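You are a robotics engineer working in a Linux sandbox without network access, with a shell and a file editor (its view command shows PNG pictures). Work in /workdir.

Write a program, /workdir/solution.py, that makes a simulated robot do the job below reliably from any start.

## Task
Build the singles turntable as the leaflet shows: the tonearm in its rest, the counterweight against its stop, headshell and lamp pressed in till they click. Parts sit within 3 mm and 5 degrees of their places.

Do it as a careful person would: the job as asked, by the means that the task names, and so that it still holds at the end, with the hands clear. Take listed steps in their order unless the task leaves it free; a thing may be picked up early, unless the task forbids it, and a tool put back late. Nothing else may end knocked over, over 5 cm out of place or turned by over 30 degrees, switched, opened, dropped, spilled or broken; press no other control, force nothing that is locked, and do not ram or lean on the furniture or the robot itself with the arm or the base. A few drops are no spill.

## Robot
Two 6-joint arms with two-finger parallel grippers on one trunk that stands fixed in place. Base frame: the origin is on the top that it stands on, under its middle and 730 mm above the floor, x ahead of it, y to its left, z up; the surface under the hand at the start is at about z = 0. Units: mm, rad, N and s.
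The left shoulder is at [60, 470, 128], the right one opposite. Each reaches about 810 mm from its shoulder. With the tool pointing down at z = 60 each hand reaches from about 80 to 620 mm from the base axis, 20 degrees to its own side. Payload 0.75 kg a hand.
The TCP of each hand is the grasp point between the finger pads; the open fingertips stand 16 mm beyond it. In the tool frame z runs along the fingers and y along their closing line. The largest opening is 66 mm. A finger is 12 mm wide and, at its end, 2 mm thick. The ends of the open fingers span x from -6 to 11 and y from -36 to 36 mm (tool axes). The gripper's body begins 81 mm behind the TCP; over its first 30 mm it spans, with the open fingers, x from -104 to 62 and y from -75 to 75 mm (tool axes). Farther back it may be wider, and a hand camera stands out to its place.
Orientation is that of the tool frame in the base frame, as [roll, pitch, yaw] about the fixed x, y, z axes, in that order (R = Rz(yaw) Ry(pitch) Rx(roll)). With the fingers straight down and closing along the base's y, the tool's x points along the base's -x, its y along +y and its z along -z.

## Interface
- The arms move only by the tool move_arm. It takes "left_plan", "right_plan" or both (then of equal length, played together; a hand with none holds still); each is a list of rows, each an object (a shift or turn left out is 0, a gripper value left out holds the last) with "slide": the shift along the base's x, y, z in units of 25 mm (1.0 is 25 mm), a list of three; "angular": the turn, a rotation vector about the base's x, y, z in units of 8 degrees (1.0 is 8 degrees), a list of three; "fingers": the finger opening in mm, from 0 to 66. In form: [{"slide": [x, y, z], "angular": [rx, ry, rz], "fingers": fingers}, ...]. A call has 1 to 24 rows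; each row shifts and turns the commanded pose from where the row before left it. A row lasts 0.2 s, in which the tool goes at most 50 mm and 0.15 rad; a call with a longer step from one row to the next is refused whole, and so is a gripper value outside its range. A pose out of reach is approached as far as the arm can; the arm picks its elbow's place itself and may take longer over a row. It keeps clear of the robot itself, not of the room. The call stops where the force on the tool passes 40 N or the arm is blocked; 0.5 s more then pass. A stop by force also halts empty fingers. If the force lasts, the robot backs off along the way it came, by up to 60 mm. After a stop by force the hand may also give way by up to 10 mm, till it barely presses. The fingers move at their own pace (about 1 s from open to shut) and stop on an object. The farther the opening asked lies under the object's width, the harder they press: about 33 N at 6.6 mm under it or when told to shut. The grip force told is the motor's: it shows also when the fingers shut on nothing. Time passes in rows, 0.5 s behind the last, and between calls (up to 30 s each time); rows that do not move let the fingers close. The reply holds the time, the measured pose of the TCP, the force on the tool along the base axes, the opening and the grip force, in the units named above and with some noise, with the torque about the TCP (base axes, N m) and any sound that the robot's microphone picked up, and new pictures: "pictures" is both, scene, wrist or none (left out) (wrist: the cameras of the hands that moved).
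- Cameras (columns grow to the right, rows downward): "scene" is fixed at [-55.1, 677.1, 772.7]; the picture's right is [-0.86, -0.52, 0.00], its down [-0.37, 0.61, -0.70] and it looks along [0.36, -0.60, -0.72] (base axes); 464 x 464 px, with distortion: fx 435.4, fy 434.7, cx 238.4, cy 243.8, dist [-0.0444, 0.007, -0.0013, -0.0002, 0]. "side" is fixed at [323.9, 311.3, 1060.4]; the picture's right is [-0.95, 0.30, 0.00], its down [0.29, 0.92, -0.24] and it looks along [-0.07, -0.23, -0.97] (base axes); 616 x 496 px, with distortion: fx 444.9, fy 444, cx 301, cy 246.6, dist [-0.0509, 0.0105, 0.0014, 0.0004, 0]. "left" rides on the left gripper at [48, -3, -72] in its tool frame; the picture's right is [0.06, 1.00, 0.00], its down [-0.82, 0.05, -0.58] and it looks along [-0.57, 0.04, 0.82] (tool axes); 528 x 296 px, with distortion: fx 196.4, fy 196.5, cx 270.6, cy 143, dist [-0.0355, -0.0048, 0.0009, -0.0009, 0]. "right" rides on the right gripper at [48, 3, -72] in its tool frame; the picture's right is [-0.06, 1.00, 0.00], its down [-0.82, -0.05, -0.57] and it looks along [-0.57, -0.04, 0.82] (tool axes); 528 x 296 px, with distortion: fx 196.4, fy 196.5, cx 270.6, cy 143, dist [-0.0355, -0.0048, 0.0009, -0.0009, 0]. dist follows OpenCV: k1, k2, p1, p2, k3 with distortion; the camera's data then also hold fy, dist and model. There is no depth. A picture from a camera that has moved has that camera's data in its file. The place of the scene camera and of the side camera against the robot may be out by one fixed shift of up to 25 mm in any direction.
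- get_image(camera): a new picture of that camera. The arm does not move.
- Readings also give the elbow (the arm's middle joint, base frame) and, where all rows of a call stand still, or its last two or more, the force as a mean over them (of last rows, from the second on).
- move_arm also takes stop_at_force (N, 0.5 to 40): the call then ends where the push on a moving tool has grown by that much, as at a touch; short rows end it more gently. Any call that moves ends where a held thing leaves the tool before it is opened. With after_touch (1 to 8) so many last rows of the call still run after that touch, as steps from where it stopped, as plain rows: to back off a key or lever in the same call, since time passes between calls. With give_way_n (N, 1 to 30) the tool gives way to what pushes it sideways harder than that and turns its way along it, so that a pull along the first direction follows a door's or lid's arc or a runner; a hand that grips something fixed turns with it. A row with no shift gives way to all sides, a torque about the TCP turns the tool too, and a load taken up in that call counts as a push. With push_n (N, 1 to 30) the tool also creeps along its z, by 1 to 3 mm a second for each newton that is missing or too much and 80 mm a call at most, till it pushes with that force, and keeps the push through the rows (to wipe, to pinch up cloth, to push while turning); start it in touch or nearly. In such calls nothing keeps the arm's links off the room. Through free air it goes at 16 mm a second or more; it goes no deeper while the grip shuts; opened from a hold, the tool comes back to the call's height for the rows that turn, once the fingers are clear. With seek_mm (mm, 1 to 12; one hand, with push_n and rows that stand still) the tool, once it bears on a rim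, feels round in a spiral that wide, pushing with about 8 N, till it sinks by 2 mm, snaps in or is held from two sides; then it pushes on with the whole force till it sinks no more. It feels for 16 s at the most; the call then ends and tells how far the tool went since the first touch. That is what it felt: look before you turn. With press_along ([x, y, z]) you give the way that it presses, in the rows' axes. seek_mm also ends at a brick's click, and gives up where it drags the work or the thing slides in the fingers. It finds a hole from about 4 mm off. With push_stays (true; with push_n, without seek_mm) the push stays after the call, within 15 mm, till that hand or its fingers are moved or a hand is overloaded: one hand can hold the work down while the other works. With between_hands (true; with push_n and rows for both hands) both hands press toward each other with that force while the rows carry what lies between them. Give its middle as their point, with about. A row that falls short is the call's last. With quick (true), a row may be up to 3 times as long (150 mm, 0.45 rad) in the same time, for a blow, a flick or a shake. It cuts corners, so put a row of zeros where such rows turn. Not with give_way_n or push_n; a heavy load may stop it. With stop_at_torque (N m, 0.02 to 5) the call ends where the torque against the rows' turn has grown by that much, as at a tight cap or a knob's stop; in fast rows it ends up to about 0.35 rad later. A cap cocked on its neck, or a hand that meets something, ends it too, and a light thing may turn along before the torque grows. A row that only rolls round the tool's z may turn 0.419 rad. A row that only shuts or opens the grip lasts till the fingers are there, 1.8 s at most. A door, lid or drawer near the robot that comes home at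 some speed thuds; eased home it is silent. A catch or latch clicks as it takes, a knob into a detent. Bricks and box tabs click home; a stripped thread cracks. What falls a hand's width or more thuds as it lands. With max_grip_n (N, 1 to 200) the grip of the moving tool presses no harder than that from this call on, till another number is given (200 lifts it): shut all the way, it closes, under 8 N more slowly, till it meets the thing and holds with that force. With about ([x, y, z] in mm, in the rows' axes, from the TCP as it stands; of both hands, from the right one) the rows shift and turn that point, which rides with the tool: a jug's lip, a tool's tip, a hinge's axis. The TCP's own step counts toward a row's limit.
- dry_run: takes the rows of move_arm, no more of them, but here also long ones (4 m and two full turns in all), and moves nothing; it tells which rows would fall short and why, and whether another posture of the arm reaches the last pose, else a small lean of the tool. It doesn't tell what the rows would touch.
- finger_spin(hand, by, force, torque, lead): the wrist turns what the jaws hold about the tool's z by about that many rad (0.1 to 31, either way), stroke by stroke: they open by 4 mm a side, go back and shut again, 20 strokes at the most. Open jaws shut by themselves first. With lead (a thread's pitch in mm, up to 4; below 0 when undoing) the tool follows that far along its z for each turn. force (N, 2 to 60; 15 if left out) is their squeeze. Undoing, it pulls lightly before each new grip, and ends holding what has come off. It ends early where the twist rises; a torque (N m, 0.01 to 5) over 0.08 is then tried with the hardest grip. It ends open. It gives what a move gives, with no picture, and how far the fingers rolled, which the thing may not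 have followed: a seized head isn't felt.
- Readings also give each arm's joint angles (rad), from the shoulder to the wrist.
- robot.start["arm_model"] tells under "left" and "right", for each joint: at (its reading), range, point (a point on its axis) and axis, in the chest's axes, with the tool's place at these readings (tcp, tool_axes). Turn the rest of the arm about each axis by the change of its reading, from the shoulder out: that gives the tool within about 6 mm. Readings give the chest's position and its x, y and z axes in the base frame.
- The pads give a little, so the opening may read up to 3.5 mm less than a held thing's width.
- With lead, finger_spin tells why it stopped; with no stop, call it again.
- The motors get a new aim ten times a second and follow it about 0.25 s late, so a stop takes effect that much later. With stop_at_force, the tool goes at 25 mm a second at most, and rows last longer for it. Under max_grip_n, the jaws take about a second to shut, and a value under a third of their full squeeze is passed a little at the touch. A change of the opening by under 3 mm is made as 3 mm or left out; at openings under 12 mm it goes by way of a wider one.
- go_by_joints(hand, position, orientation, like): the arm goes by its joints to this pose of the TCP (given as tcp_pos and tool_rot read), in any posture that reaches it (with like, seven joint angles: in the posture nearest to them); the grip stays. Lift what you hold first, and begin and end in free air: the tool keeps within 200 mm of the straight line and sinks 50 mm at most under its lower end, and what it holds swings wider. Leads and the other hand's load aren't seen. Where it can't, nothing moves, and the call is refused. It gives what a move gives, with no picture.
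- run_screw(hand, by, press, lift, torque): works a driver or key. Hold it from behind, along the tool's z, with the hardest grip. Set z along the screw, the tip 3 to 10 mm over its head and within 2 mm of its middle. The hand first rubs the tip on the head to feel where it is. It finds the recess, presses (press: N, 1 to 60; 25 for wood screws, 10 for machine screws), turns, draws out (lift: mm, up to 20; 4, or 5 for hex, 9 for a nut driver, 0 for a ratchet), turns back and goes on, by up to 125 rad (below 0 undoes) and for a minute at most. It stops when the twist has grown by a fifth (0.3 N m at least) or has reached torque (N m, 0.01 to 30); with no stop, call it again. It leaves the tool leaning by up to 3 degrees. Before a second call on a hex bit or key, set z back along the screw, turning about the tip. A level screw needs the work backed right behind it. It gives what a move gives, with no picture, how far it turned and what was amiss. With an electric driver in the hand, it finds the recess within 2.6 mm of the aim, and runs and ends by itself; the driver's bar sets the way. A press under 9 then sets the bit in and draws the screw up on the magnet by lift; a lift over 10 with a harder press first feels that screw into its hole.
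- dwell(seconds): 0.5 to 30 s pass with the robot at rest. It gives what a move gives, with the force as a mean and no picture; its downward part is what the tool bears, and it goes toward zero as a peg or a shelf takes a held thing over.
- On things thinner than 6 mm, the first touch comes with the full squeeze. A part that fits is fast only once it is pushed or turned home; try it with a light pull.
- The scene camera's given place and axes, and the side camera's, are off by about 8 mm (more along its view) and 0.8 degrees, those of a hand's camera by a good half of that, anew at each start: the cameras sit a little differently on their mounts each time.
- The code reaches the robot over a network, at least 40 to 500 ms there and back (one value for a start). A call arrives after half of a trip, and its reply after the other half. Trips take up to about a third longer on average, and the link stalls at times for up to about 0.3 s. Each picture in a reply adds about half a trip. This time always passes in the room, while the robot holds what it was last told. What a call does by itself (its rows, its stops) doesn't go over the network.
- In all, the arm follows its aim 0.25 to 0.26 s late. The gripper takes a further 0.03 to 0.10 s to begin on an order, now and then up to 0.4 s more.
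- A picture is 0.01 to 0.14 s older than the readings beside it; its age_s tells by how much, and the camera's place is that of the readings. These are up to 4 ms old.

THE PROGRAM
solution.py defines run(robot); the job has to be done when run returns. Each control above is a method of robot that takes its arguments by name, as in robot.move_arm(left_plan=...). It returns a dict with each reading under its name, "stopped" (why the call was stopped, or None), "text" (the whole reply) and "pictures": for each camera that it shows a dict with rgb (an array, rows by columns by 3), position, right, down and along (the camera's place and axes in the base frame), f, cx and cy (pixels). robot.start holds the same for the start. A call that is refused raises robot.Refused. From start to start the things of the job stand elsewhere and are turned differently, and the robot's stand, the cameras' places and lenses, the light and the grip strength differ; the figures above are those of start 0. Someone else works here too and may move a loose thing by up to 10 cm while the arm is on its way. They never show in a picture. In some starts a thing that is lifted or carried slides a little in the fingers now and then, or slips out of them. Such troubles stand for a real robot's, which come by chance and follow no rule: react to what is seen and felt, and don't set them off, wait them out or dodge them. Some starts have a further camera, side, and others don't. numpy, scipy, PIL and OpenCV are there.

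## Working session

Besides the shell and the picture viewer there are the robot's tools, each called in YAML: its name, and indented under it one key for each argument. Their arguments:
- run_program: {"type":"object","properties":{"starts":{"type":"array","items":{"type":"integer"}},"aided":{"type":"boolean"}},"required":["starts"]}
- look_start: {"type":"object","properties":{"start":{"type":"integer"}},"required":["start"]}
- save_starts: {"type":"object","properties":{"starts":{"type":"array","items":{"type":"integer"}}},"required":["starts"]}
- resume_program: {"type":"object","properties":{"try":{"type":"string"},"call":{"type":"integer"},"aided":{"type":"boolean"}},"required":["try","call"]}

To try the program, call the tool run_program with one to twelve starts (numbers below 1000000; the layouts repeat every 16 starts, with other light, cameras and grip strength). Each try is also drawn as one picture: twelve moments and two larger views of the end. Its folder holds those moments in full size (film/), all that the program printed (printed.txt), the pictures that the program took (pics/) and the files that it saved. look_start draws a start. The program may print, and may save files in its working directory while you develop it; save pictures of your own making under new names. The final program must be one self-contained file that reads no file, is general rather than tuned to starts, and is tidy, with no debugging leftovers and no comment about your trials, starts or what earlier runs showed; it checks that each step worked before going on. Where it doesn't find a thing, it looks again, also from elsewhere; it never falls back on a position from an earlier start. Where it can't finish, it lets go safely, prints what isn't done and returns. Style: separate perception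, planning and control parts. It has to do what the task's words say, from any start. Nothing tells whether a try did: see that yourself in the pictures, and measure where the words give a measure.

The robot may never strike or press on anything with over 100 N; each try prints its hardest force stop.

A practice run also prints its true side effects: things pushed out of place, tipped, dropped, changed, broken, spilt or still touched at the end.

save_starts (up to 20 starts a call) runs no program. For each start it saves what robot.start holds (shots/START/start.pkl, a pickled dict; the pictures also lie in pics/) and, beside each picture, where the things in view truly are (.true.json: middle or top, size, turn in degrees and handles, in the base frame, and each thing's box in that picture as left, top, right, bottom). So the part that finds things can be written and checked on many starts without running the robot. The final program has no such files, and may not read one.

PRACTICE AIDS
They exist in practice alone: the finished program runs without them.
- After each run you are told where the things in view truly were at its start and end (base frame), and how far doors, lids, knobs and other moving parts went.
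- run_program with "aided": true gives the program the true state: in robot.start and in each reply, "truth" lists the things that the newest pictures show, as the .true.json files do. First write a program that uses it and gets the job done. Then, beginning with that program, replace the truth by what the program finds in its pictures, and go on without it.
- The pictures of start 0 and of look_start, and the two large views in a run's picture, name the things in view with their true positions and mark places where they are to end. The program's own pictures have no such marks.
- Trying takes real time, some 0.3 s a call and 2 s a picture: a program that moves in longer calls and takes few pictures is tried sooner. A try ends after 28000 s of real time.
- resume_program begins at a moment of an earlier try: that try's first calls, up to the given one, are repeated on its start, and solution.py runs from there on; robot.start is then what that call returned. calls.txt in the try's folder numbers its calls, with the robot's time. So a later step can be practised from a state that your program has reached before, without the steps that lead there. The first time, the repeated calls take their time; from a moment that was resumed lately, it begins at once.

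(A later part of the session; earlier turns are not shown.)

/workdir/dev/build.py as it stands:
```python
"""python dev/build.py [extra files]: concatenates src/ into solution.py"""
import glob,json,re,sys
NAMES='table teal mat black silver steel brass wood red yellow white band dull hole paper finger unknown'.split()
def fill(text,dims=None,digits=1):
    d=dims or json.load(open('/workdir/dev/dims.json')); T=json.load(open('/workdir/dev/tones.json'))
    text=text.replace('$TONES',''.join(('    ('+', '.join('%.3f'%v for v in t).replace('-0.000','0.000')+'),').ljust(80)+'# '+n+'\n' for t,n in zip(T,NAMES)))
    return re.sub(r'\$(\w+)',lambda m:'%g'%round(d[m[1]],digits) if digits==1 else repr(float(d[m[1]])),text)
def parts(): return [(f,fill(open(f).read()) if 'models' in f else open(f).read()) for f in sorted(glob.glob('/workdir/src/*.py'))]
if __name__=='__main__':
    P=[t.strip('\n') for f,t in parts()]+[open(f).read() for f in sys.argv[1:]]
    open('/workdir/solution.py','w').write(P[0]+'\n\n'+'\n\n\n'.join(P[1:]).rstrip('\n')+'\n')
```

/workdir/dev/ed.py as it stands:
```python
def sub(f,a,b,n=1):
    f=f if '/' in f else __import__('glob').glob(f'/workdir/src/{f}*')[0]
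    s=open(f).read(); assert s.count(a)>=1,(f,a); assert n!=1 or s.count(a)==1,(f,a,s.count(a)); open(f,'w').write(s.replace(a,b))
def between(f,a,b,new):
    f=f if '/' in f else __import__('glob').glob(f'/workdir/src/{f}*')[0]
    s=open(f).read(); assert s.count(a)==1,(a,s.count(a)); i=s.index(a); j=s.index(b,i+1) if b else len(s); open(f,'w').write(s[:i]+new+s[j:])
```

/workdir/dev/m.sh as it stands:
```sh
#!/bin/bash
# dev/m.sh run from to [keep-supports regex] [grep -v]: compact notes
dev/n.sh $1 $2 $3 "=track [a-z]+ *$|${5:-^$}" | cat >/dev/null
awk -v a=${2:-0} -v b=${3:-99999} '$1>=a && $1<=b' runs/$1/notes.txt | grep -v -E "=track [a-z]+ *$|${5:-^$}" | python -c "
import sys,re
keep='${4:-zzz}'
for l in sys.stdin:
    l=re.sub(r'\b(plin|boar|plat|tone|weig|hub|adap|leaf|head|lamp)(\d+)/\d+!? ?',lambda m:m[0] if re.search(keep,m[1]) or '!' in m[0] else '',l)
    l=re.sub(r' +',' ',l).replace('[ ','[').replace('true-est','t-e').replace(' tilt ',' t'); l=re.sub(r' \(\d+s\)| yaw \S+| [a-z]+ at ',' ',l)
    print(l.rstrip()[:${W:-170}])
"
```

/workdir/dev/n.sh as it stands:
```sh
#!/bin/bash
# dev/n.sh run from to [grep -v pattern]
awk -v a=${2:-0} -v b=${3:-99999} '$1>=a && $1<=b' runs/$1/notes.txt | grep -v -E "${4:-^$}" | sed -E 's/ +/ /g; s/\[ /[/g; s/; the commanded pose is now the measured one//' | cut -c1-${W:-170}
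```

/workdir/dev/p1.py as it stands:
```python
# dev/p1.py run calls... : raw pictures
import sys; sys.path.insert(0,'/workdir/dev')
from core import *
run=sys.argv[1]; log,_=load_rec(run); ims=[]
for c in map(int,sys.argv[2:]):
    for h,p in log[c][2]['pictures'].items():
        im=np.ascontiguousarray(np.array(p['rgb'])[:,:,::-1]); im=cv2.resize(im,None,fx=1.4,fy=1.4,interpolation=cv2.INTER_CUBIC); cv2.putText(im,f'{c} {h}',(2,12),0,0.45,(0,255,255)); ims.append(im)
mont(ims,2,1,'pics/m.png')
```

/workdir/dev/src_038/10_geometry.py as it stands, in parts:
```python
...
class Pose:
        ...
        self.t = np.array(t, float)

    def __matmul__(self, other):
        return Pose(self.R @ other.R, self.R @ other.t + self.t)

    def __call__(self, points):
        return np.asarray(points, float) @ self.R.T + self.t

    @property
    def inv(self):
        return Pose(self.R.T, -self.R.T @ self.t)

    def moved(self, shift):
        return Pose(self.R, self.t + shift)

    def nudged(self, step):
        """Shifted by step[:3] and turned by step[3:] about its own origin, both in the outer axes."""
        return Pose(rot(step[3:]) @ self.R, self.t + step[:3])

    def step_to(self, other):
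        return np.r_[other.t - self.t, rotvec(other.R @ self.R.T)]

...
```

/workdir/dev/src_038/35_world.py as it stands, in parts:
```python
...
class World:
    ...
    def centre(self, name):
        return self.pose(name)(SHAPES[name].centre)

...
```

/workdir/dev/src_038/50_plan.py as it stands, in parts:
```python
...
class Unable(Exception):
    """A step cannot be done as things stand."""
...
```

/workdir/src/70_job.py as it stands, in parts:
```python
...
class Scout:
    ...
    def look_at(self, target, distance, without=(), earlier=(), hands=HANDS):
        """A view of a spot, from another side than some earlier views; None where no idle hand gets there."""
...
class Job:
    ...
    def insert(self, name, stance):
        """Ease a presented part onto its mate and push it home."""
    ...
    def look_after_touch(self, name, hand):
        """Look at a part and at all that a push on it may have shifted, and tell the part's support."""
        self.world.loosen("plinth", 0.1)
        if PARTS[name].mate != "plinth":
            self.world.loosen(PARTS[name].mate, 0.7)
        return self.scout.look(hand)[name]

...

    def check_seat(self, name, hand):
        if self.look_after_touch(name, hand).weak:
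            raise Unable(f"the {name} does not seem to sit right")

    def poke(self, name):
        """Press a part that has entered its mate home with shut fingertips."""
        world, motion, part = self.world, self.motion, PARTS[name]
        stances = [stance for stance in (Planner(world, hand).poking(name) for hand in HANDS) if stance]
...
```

```bash
cd /workdir; grep -n -E "TROUBLE|Trouble|!!|raise|Unable" runs/041_start241/notes.txt | head; echo; grep -E "^ *[0-9]+ +(fit|locate|take|hand_over|put_down) " runs/041_start249/notes.txt | awk '{printf "%s %s %s; ", $1,$2,$3}'; echo; grep -E "^ *[0-9]+ +(fit) " runs/041_start241/notes.txt | awk '{printf "%s %s %s; ", $1,$2,$3}'
```

```text
24 fit hub; 24 locate hub; 29 take hub; 53 fit platter; 53 locate platter; 60 take platter; 87 fit adapter; 87 locate adapter; 94 take adapter; 118 fit tonearm; 118 locate tonearm; 122 take tonearm; 147 fit weight; 147 locate weight; 153 take weight; 176 fit headshell; 176 locate headshell; 180 take headshell; 205 fit lamp; 205 locate lamp; 294 take lamp; 306 put_down lamp; 312 locate lamp; 318 take lamp; 329 hand_over lamp; 
24 fit hub; 52 fit platter; 83 fit adapter; 115 fit tonearm; 145 fit weight; 180 fit weight; 222 fit headshell; 255 fit lamp; 270 fit lamp; 
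```

```bash
cd /workdir; W=170 dev/m.sh 041_start241 162 196 'weig|tone' '=look |=home_in|=slide'; echo ....; W=170 dev/m.sh 041_start241 255 272 'lamp'; echo ....;  W=170 dev/m.sh 041_start249 205 296 'lamp' '=look|=home_in|=slide|=observe'
```

```text
 167 =present weight aside 0.1 short 32.1 t0.1
 167 glide weight
 169 =press right 4N aside 2.0 short 27.9 t1.1 gap 30.4 5s
 173 =press right 4N aside 0.6 short 1.2 t0.2 gap 30.4 6s
 174 =advance right aside 0.7 short 1.1 t0.4 F[12.2, 12.2, -1.0]
 175 =glide weight aside 0.7 short 1.6 t0.8
 175 release weight
 178 UNABLE release weight : the weight does not seem to sit right
 178 review tonearm
 180 =sits tonearm True aside 1.0 short -0.5 t2.1 [255.3 -4.4 92.7] t2.2 t-e [2.7 -0.6 0.3] t88
 180 =review tonearm True
 180 fit weight
 180 locate plinth
 186 =sight plinth [m1036 s0.78/173 o1.0] [m1035 s0.78/173 o1.0] [m497 s0.36/133 o0.6] 10s
 186 =locate plinth [221.9 100.1 53.4] t0.0 t-e [3.1 -0.1 0.6] t0
 186 locate weight
 190 =sight weight [m104 s0.68/85 o1.4] [m103 s0.67/87 o1.4] [m101 s0.69/80 o1.3]
 190 =locate weight [327.4 -4. 98.5] t83.9 t-e [-0.4 -1. 1.5] t88
 190 =sits weight False aside 3.5 short 2.7 t8.8 [327.4 -4. 98.5] t83.9 t-e [-0.4 -1. 1.5] t88
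 190 take weight
 190 =choose_grip weight <left w31.5 d4 lean16 op50 c0.6>
 190 grasp weight
 196 =track weight [327.1 -4.9 97. ]
....
 255 =look right lamp65/28
 255 =release headshell aside 0.1 short 0.0 t0.1
 255 =sits headshell True aside 0.1 short 0.0 t0.1 [150.2 -4.8 98. ] t0.4 t-e [2.8 -0.2 -1. ] t90
 255 fit lamp
 255 locate lamp
 258 =look right
 260 =look right
 260 =sight lamp [m122 s0.74/152 o1.7] [m122 s0.75/148 o1.7] [m91 s0.58/154 o1.4] 12s
 260 =locate lamp [204.8 -125.1 23.3] t90.0 t-e [1.2 0.1 -0.3] t90
 260 =sits lamp False aside 206.1 short -44.9 t90.0 [204.8 -125.1 23.3] t90.0 t-e [1.2 0.1 -0.3] t90
 260 take lamp
 260 =choose_grip lamp <right w4.6 d13 lean10 op23 c0.5> 281s
 260 grasp lamp
 264 =look right lamp75/78
 266 =look right lamp66/96
 267 =home_in right 1.39
 270 UNABLE grasp lamp : the fingers have not got hold of the lamp
 270 fit lamp
 270 locate plinth
....
 205 =release headshell aside 0.1 short -0.1 t0.0
 205 =sits headshell True aside 0.1 short -0.1 t0.0 [197.5 -102.3 98.8] t0.4 t-e [5.5 -1.7 -1.8] t90
 205 fit lamp
 205 locate lamp
 211 =sight lamp [m-0 s0.47/9 o0.3] [m-0 s0.68/3 o-0.8] [m-0 s0.68/3 o-0.8] 6s
 217 =sight lamp [m-7 s0.43/27 o-0.8] [m-9 s0.42/31 o-0.8] [m-16 s0.67/22 o-0.2] 20s
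 223 =sight lamp [m-22 s0.00/0 o1.8] [m-23 s0.00/0 o0.0] [m-23 s0.30/8 o1.8] 12s
 229 =sight lamp [m-21 s0.69/7 o-0.1] [m-22 s0.64/2 o0.5] [m-27 s0.58/13 o0.6] 17s
 235 =track leaflet [575.7 64. 0.5]
 235 =sight lamp [m-36 s0.74/11 o0.5] [m-39 s0.52/8 o-0.5] [m-39 s0.52/8 o-0.5] 14s
 242 =sight lamp [m-41 s0.06/17 o0.9] [m-42 s0.05/16 o1.0] [m-42 s0.33/19 o-0.2] 12s
 249 =sight lamp [m-1 s0.18/2 o-2.3] [m-1 s0.18/3 o-2.3] [m-6 s0.83/2 o0.5] 11s
 258 =sight lamp [m-25 s0.39/14 o0.1] [m-27 s0.55/12 o0.2] [m-33 s0.58/13 o0.6] 11s
 265 =sight lamp [m-2 s0.22/26 o0.3] [m-15 s0.21/29 o-0.0] [m-15 s0.21/29 o-0.0] 10s
 268 >> right hand out of reach, approached as far as the arm can: row 21 (row 21: the arm would meet the robot's body; short by 16.0 mm and 0.035 rad)
 280 =sight lamp [m-6 s0.20/36 o0.1] [m-9 s0.18/40 o0.1] [m-9 s0.18/40 o0.1] 6s
 289 =sight lamp [m15 s0.58/47 o0.9] [m15 s0.58/39 o1.0] [m8 s0.58/42 o1.1]
 294 =sight lamp [m98 s0.75/162 o1.0] [m95 s0.75/152 o1.0] [m79 s0.69/144 o0.9]
 294 =locate lamp [307.3 -165.9 7.6] t91.3 t-e [3.7 -2.1 -0.6] t90
 294 =sits lamp False aside 191.2 short -60.3 t91.4 [307.3 -165.9 7.6] t91.3 t-e [3.7 -2.1 -0.6] t90
 294 take lamp
 294 =choose_grip lamp <right w14 d13 lean20 op23 c5.5> 79s
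 294 grasp lamp
```

```bash
cd /workdir; export OMP_NUM_THREADS=1 OPENBLAS_NUM_THREADS=1; W=170 dev/m.sh 041_start241 174 180 'weig|tone|plin'; W=170 dev/m.sh 041_start241 270 300 'lamp' '=home_in|=slide|=observe'; python dev/p1.py 041_start241 175 178 264 266
```

```text
 174 =advance right aside 0.7 short 1.1 t0.4 F[12.2, 12.2, -1.0]
 175 =look right plin81/87 tone71/86 weig64/72 | held [0.8 -0.2 6.6] ax [-57.2 -0.3 2.6] gap 30.4 | [324.9 -4.5 102.2] t90.1 t-e [1.1 -1.5 0.8] t92
 175 =glide weight aside 0.7 short 1.6 t0.8
 175 release weight
 178 =look right plin82/72 tone63/52 weig58/44
 178 UNABLE release weight : the weight does not seem to sit right
 178 review tonearm
 180 =look right plin76/144 tone76/116 weig63/24
 180 =sits tonearm True aside 1.0 short -0.5 t2.1 [255.3 -4.4 92.7] t2.2 t-e [2.7 -0.6 0.3] t88
 180 =review tonearm True
 180 fit weight
 180 locate plinth
 270 UNABLE grasp lamp : the fingers have not got hold of the lamp
 270 fit lamp
 270 locate plinth
 273 =look right
 276 =look right lamp53/30
 276 =sight plinth [m1005 s0.78/183 o1.0] [m1003 s0.78/182 o1.0] [m477 s0.36/138 o0.6] 6s
 276 =locate plinth [221.6 100. 53.4] t0.0 t-e [3.4 0. 0.6] t0
 276 locate lamp
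 279 =look right
 281 =look right
 281 =sight lamp [m125 s0.74/163 o1.6] [m122 s0.75/151 o1.6] [m89 s0.58/153 o1.4]
 281 =locate lamp [205.2 -124.4 23.6] t90.7 t-e [1.8 0.4 0.4] t90
 281 =sits lamp False aside 205.9 short -44.5 t90.7 [205.2 -124.4 23.6] t90.7 t-e [1.8 0.4 0.4] t90
 281 take lamp
 281 =choose_grip lamp <right w4.6 d13 lean10 op23 c0.6> 114s
 281 grasp lamp
 284 =look right lamp66/78
 286 =look right lamp65/97
 288 =grasp lamp [-1. 0. 11.] gap 4.9
 290 =look right lamp73/116 | held [-0.8 -0.1 11.2] ax [56.4 0.5 10. ] gap 4.9 | [206.3 -124. 68.4] t90.2 t-e [0.7 1. -0.4] t90
 290 =take lamp [206.3 -124. 68.4] t90.2 t-e [0.7 1. -0.4] t90
 290 hand_over lamp
 294 =look right lamp71/109 | held [-0.7 -0.2 11. ] ax [56.3 0.1 10.4] gap 4.9 | [345.5 17.1 219. ] t43.4 t-e [1.5 -1.1 -1. ] t43
 294 grasp lamp
 297 =look left lamp60/71
 299 =look left lamp56/78
```

View /workdir/pics/m.png

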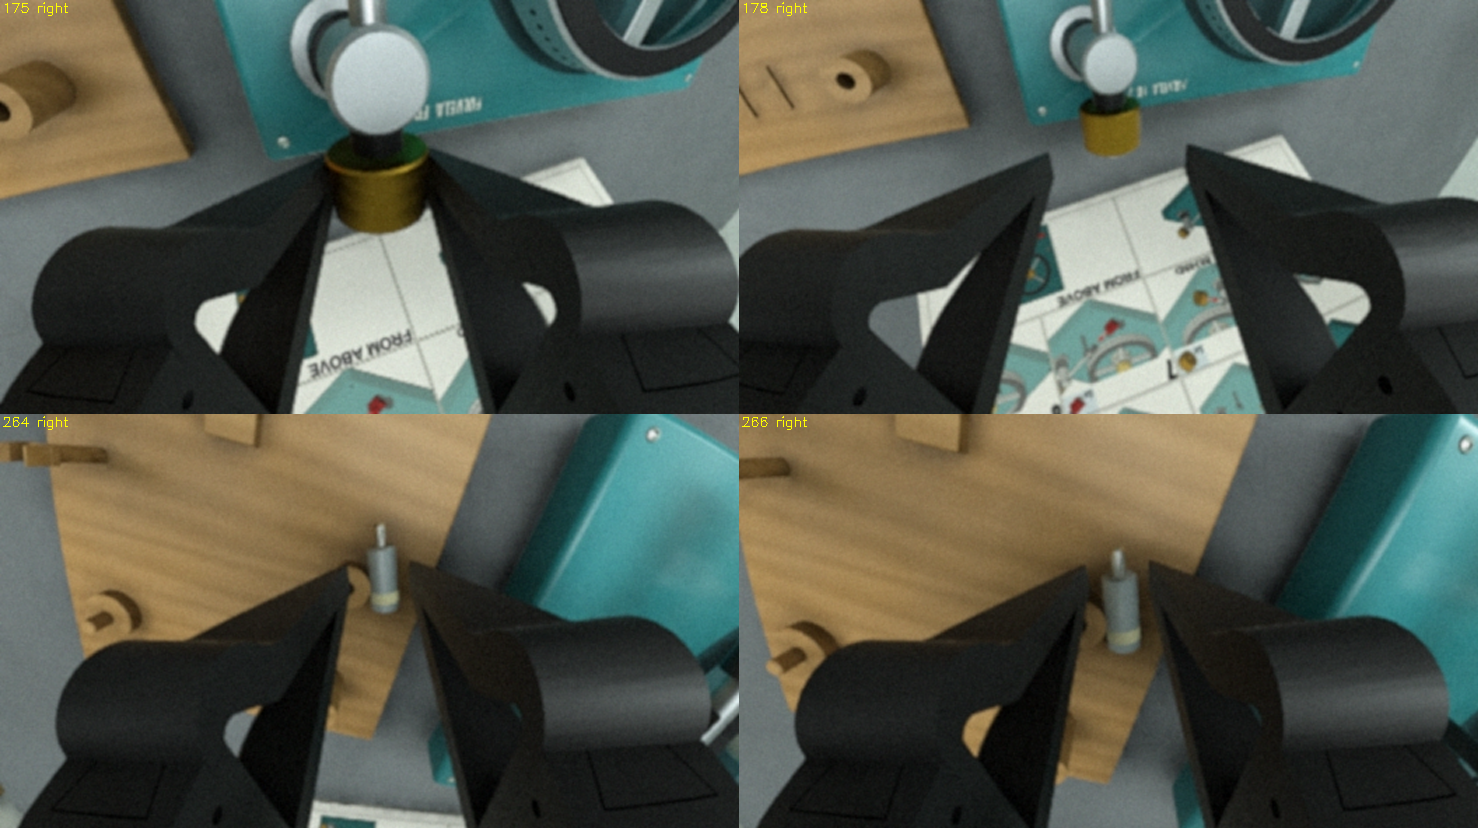

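```bash
cd /workdir; export OMP_NUM_THREADS=1 OPENBLAS_NUM_THREADS=1; python - <<'E'
import sys; sys.path.insert(0,'dev')
from ed import *
sub('70','''    def check_seat(self, name, hand):
        if self.look_after_touch(name, hand).weak:
            raise Unable(f"the {name} does not seem to sit right")
''','''    def check_seat(self, name, hand):
        """Look at a part that was left on its seat and, where it shows poorly, again from another side."""
        if self.look_after_touch(name, hand).weak:
            view = self.scout.look_at(self.world.centre(name), 70, earlier=self.world.views[-1:])
            if not view or not self.scout.support[name].confirms:
                raise Unable(f"the {name} does not seem to sit right")
''')
sub('35','''    @property
    def weak(self):''','''    @property
    def confirms(self):
        return self.count > 15 and self.share >= 0.6

    @property
    def weak(self):''')
E
grep -n "share > 0.6\|count > 30" src/*.py; grep -l "does not seem to sit" runs/0[34]*/printed.txt | wc -l; for f in $(grep -l "UNABLE release\|UNABLE poke" runs/03[3-7]*/notes.txt runs/041*/notes.txt); do echo $f; grep -B1 "UNABLE release\|UNABLE poke" $f | cut -c1-150; done | tail -40
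```

```text
src/40_find.py:332:        if found[0].sound and found[0].support.count > 30 and not found[0].support.weak:
src/70_job.py:214:        if board and board.share > 0.6 and self.scout.support["board"].denies:
7
runs/034_start177/notes.txt
 211   =look right plin83/73 boar66/48 leaf82/9 plat74/38 tone71/55 weig58/46  
 211   UNABLE release weight : the weight does not seem to sit right
runs/037_start213/notes.txt
 202   =look right plin80/63 boar68/53 leaf81/17 plat71/35 tone69/56 weig60/47  
 202   UNABLE release weight : the weight does not seem to sit right
runs/037_start227/notes.txt
 192   =look left boar75/49 weig78/31 hub61/18 plat70/155 adap68/34 plin63/71 tone19/89!  
 192   UNABLE release tonearm : the tonearm does not seem to sit right
--
 324   =look right boar79/49 weig81/24 plat72/74 plin78/83 tone47/92  
 324   UNABLE release tonearm : the tonearm does not seem to sit right
runs/041_start241/notes.txt
 178   =look right plin82/72 boar60/47 leaf83/10 plat73/39 tone63/52 weig58/44  
 178   UNABLE release weight : the weight does not seem to sit right
```

```bash
cd /workdir; sed -n 60,140p dev/trace.py | cut -c1-220; ls runs/041_start241 | tr '\n' ' '
```

```text
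        try: r=f(*a,**k)
        except Unable as e:
            if not hasattr(e,'noted'): e.noted=1; REC.note('UNABLE',label,':',e)
            raise
        except Exception:
            if name in ('fit','review','put_down','withdraw','survey'): REC.note('CRASH',_tb.format_exc()[-700:].replace('\n',' / '))
            raise
        finally: REC.depth-=enter
        extra=after(a,r) if after else ''
        if not enter or _short(r) or extra: REC.note('='+label,_short(r),extra,f'{_time.time()-t:.0f}s' if _time.time()-t>5 and not enter else '')
        return r
    if isinstance(owner,dict): owner[name]=g
    else: setattr(owner,name,g)
def _held(a,r):
    W=JOB.world; n=[n for n,p in W.parent.items() if p==a[1]]
    return '' if not n else f'| held {W.mean[n[0]].t} ax {W.mean[n[0]].R[:,2]*57.3} gap {JOB.arms.gap(a[1])} | '+_where(n[0])
import io as _io
class _P(_pickle.Pickler):
    def persistent_id(s,o): return o.__name__ if isinstance(o,type) and globals().get(o.__name__) is o and o.__module__==Pose.__module__ else 'REC' if o is REC else None
class _U(_pickle.Unpickler):
    def persistent_load(s,n): return globals()[n]
def snap(extra=None):
    if REC.robot is None: return
    with open(f'snap{len(REC.log)-1}.pkl','wb') as f: _P(f).dump((vars(JOB),extra))
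def _snapping(owner,name):
    f=getattr(owner,name)
    def g(*a,**k): snap((name,a[1:])); return f(*a,**k)
    setattr(owner,name,g)
exec(open('/workdir/dev/hooks.py').read())
_run=run
def run(robot,old=None,cfg=None):
    global REC
    cfg=cfg or (_json.load(open('/workdir/dev/cfg.json')) if robot else {})
    REC=Rec(robot,old); init=Job.__init__
    def grab(s,r):
        global JOB; JOB=s
        if cfg.get('fresh'):
            now=REC.start; REC.start=_pickle.load(open(f"/workdir/runs/{cfg['fresh']}/rec.pkl",'rb'))[0][0][2]; REC.log[0]=('start',{},REC.start)
            relax=Arms.relax; Arms.relax=lambda *a:None; init(s,r); Arms.relax=relax; s.arms._read(now)
            for h in HANDS: s.arms.relax(h)
            return
        if not cfg.get('resume'): return init(s,r)
        state,extra=_U(open(f"/workdir/runs/{cfg['resume']}/snap{cfg['call']}.pkl",'rb')).load(); vars(s).update(state); s.seated=set(s.seated); vars(s.world).setdefault('shunned',{h:[] for h in HANDS}); s.clicked=set(st
        REC.log+=[('skipped',{},{})]*cfg['call']
        if cfg.get('exec'): exec(open('/workdir/dev/'+cfg['exec']).read(),globals()); experiment(s,*extra[1])
    Job.__init__=grab
    try: _run(REC)
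    except Done as e: print(e)
    except Exception: REC.note(_tb.format_exc()[-900:]); print(_tb.format_exc().strip().split('\n')[-1])
    Job.__init__=init
    if robot: REC.note('END',f'{_time.time()-REC.t0:.0f}s'); REC.save()
calls.txt film film.png notes.txt pics printed.txt rec.pkl snap100.pkl snap115.pkl snap129.pkl snap145.pkl snap159.pkl snap180.pkl snap203.pkl snap222.pkl snap238.pkl snap24.pkl snap255.pkl snap270.pkl snap306.pkl snap38.pkl snap52.pkl snap67.pkl snap83.pkl solution.py 
```

```bash
cd /workdir; echo '{"resume":"041_start241","call":145}' > dev/cfg.json; python dev/build.py dev/trace.py
```

```text
(no output)
```

resume_program:
  try: "041_start241"
  call: 145
  aided: true

```text
start 241: the program ran to its end; ended at 771 s after 179 calls; force stops 0; side effects: none; picture: runs/042_start241/film.png
truly, at the start (base frame, mm): spoked platter middle [295.0, 387.0, 12.0], turned -83.0 degrees; spindle hub middle [89.0, -98.0, 39.0], turned 179.0 degrees; tonearm middle [242.0, -280.0, 45.0], turned -90.0 degrees; centre adapter middle [237.0, -346.0, 8.0], turned -163.0 degrees; counterweight middle [295.0, -211.0, 32.0], turned -90.0 degrees; headshell middle [154.0, -210.0, 35.0], turned -90.0 degrees; stylus lamp middle [206.0, -124.0, 24.0], turned -90.0 degrees; turntable plinth middle [225.0, 100.0, 54.0], turned -90.0 degrees; turntable leaflet middle [537.0, 23.0, 133.0], turned -83.0 degrees; parts board middle [225.0, -205.0, 31.0], turned -90.0 degrees
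truly, at the end (base frame, mm): spoked platter middle [229.0, 140.0, 66.0], turned -150.0 degrees; spindle hub middle [230.0, 140.0, 61.0], turned -105.0 degrees; tonearm middle [257.0, -5.0, 91.0], turned -90.0 degrees; centre adapter middle [230.0, 140.0, 86.0], turned 153.0 degrees; counterweight middle [326.0, -5.0, 101.0], turned -90.0 degrees; headshell middle [153.0, -6.0, 97.0], turned -90.0 degrees; stylus lamp middle [128.0, 65.0, 71.0], turned -94.0 degrees; parts board middle [225.0, -205.0, 31.0], turned -90.0 degrees; turntable plinth middle [225.0, 100.0, 54.0], turned -90.0 degrees
Trouble: the fingers have not got hold of the lamp.
The turntable is built.
```

```bash
cd /workdir; echo '{}' > dev/cfg.json; W=170 dev/m.sh 042_start241 175 186 'weig|tone|plin'; W=170 dev/m.sh 042_start241 212 232 'lamp' ; python - <<'E'
import pickle
log,_=pickle.load(open('/workdir/runs/042_start241/rec.pkl','rb'))
for i in range(220,232):
    n,k,r=log[i]
    if isinstance(r,dict) and 'right_finger_gap' in r: print(i,n,r['right_tcp_pos'],r['right_finger_gap'],r['right_ft_force'],[t['centre'] for t in r.get('truth',[]) if 'lamp' in t['name']])
E
```

```text
 176 =advance right aside 0.9 short 1.2 t0.4 F[10.9, 13.6, -1.6]
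 177 =look right plin80/85 tone70/86 weig63/69 | held [1.7 -0.1 7. ] ax [-57.2 -0.3 2.6] gap 30.4 | [325. -5. 101.3] t89.7 t-e [1. -1. 0.7] t92
 177 =glide weight aside 1.0 short 1.7 t0.2
 177 release weight
 180 =look right plin82/71 tone64/54 weig58/45
 182 =look right plin71/99 tone65/51 weig72/50
 182 =release weight aside 0.3 short 0.7 t0.2
 182 =sits weight True aside 0.3 short 0.7 t0.2 [325.1 -4.8 100.8] t91.1 t-e [1.9 -0.2 -0.8] t89
 182 fit headshell
 182 locate headshell
 184 =look right
 186 =look right plin74/76 tone67/50 weig80/16
 186 =sight headshell [m268 s0.74/131 o2.9] [m267 s0.74/131 o2.9] [m267 s0.74/131 o2.9]
 186 =locate headshell [151.6 -211.1 35.6] t0.9 t-e [2.4 1.1 -0.6] t90
 186 =sits headshell False aside 217.2 short -3.3 t1.0 [151.6 -211.1 35.6] t0.9 t-e [2.4 1.1 -0.6] t90
 186 take headshell
 186 =choose_grip headshell <right w18 d4 lean0 op36 c0.1>
 186 grasp headshell
 212 =push right 12N off [0.1 0.7 0.1] [0.1 0.1 0. ] F[-9.6, 4.1, 1.7] aside 0.8 short 0.7 t0.2
 213 =push right 15N off [0.2 0.9 0.2] [0.1 -0. 0. ] F[-11.6, 2.2, 3.1] aside 0.7 short 0.5 t0.3
 214 =push right 18N off [0.1 1. 0.3] [0.1 -0. -0.1] F[-15.7, -0.1, 1.4] aside 0.6 short 0.4 t0.3
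 215 >> heard: snap
 215 =push right 21N off [0.9 1. 0.5] [0.2 -0. -0.2] F[-15.1, 3.6, 4.4] aside 0.3 short -0.4 t0.3
 216 =insert headshell aside 0.1 short -0.2 t0.3
 216 release headshell
 219 =look right lamp66/28
 219 =release headshell aside 0.0 short -0.0 t0.0
 219 =sits headshell True aside 0.0 short -0.0 t0.0 [150.5 -5.9 97.5] t0.2 t-e [2.5 -0.1 -0.5] t90
 219 fit lamp
 219 locate lamp
 222 =look right
 224 =look right
 224 =sight lamp [m123 s0.75/153 o1.6] [m120 s0.75/150 o1.6] [m119 s0.76/141 o1.6]
 224 =locate lamp [204.9 -124.8 23.2] t89.1 t-e [1.1 -0.2 -0.2] t90
 224 =sits lamp False aside 205.8 short -45.1 t89.0 [204.9 -124.8 23.2] t89.1 t-e [1.1 -0.2 -0.2] t90
 224 take lamp
 224 =choose_grip lamp <right w4.6 d13 lean10 op23 c0.4> 63s
 224 grasp lamp
 228 =look right lamp75/78
 230 =look right lamp67/98
 231 =home_in right 0.59
220 move_arm [213.1, -108.7, 93.7] 36.0 [-0.4, 1.2, 3.6] [[206.0, -125.0, 23.0]]
221 move_arm [213.2, -109.1, 91.9] 66.1 [-2.0, -3.4, 0.5] [[206.0, -125.0, 23.0]]
223 move_arm [219.7, -122.0, 93.6] 66.1 [5.1, 8.1, 0.0] [[206.0, -125.0, 23.0]]
225 move_arm [200.6, -124.8, 89.5] 66.1 [3.7, 4.9, -3.0] [[206.0, -125.0, 23.0]]
226 move_arm [198.9, -125.4, 89.3] 66.1 [5.1, 8.0, -0.9] [[206.0, -125.0, 23.0]]
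227 move_arm [198.8, -125.6, 89.6] 23.1 [2.3, 4.0, -2.5] [[206.0, -125.0, 23.0]]
229 move_arm [194.0, -127.3, 58.2] 23.1 [1.1, 0.3, 3.3] [[206.0, -125.0, 23.0]]
231 move_arm [190.6, -127.8, 36.7] 23.1 [1.9, 0.9, 4.0] [[206.0, -125.0, 23.0]]
```

```bash
cd /workdir; python - <<'E'
import pickle
for run,a,b in (('042_start241',231,236),('042_start241',248,256),('041_start241',266,271),('041_start241',286,290)):
    log,_=pickle.load(open(f'/workdir/runs/{run}/rec.pkl','rb'))
    for i in range(a,b):
        n,k,r=log[i]
        if isinstance(r,dict) and 'right_finger_gap' in r: print(run[:3],i,n,r['right_tcp_pos'],r['right_finger_gap'],r['right_ft_force'],[(t['centre'],t['yaw']) for t in r.get('truth',[]) if 'lamp' in t['name']])
E
grep -h "w4.6" runs/03[3-7]*/notes.txt runs/041*/notes.txt | grep choose_grip | wc -l; grep -c "not got hold" runs/03[3-9]*/printed.txt runs/041*/printed.txt | grep -v ":0"
```

```text
042 231 move_arm [190.6, -127.8, 36.7] 23.1 [1.9, 0.9, 4.0] [([206.0, -125.0, 23.0], -71.0)]
042 232 move_arm [189.6, -127.4, 36.5] 12.6 [1.4, -1.8, 5.3] [([206.0, -124.0, 24.0], -73.0)]
042 233 move_arm [190.3, -128.7, 36.6] 22.4 [-0.2, -1.5, 6.7] [([206.0, -124.0, 24.0], -71.0)]
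042 234 move_arm [198.9, -124.5, 90.3] 22.8 [-0.4, 0.9, -5.4] [([206.0, -124.0, 24.0], -71.0)]
042 235 move_arm [273.4, 15.5, 237.4] 22.8 [-7.0, -8.7, -4.3] [([206.0, -124.0, 24.0], -71.0)]
042 249 move_arm [175.5, -136.6, 54.0] 22.4 [-0.4, 0.8, 3.6] [([206.0, -124.0, 24.0], -71.0)]
042 251 move_arm [179.2, -135.3, 33.6] 22.4 [-2.1, -1.1, 10.0] [([206.0, -124.0, 24.0], -71.0)]
042 252 move_arm [179.2, -134.3, 33.6] 4.9 [-1.6, -0.2, 9.0] [([206.0, -124.0, 24.0], -78.0)]
042 253 move_arm [179.2, -134.5, 78.2] 4.9 [-0.1, 1.0, -6.1] [([207.0, -124.0, 68.0], -79.0)]
042 255 move_arm [210.5, -60.0, 136.9] 4.9 [-3.7, -7.3, -0.8] [([197.0, -74.0, 110.0], -102.0)]
041 267 move_arm [189.9, -127.5, 36.9] 22.4 [0.9, 0.9, 3.2] [([206.0, -125.0, 23.0], -71.0)]
041 268 move_arm [189.8, -127.6, 36.6] 12.6 [0.0, -1.4, 4.5] [([207.0, -124.0, 23.0], -70.0)]
041 269 move_arm [189.7, -128.3, 36.8] 22.4 [0.3, -0.6, 4.9] [([207.0, -124.0, 24.0], -70.0)]
041 270 move_arm [198.8, -123.7, 89.2] 22.8 [-0.7, 0.5, -5.0] [([207.0, -124.0, 24.0], -70.0)]
041 287 move_arm [179.7, -135.1, 34.2] 22.0 [0.1, 1.4, 3.5] [([207.0, -124.0, 24.0], -70.0)]
041 288 move_arm [179.8, -135.2, 33.4] 4.9 [-1.3, -1.8, 5.9] [([207.0, -124.0, 23.0], -71.0)]
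041 289 move_arm [179.9, -134.7, 77.6] 4.9 [-0.9, 1.4, -5.4] [([208.0, -123.0, 68.0], -71.0)]
6
runs/033_start161/printed.txt:1
runs/037_start227/printed.txt:3
runs/041_start241/printed.txt:1
```

```bash
cd /workdir; cp -r src dev/src_043; python dev/build.py && python dev/lint.py | grep -v "unused local"; cp solution.py dev/solution_043.py; grep -n -E "open\(|pickle|truth|/workdir|print\(" solution.py; diff dev/solution_038.py solution.py
```

```text
longest line 128
2727:            print(f"Trouble: {trouble}.")
2766:        print("Not done: " + ", ".join(self.open_steps()) + "." if self.open_steps() else "The turntable is built.")
1074a1075,1078
>     def confirms(self):
>         return self.count > 15 and self.share >= 0.6
> 
>     @property
2354c2358,2359
<             if found and found[0].promising and self._examine(name, found[0].world.centre(name)):
---
>             best = found and found[0].promising and found[0].world
>             if best and self._examine(name, best.centre(name), [best.pose(name)]):
2358,2359c2363,2364
<     def _examine(self, name, spot):
<         """Look for a thing at a spot and, if it seems to be nearby, there; tell whether it was found."""
---
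>     def _examine(self, name, spot, known=()):
>         """Look for a thing at a spot, also in known poses, and then where it seems to be; tell whether it was found."""
2364c2369
<             found = views and sight(world, name, views, spot, 140, FAR if name in UPRIGHT else NEAR)
---
>             found = views and sight(world, name, views, spot, 140, FAR if name in UPRIGHT else NEAR, known)
2367c2372
<             spot, last = found[0].world.centre(name), spot
---
>             spot, last, known = found[0].world.centre(name), spot, [found[0].world.pose(name)]
2623a2629
>         """Look at a part that was left on its seat and, where it shows poorly, again from another side."""
2625c2631,2633
<             raise Unable(f"the {name} does not seem to sit right")
---
>             view = self.scout.look_at(self.world.centre(name), 70, earlier=self.world.views[-1:])
>             if not view or not self.scout.support[name].confirms:
>                 raise Unable(f"the {name} does not seem to sit right")
```

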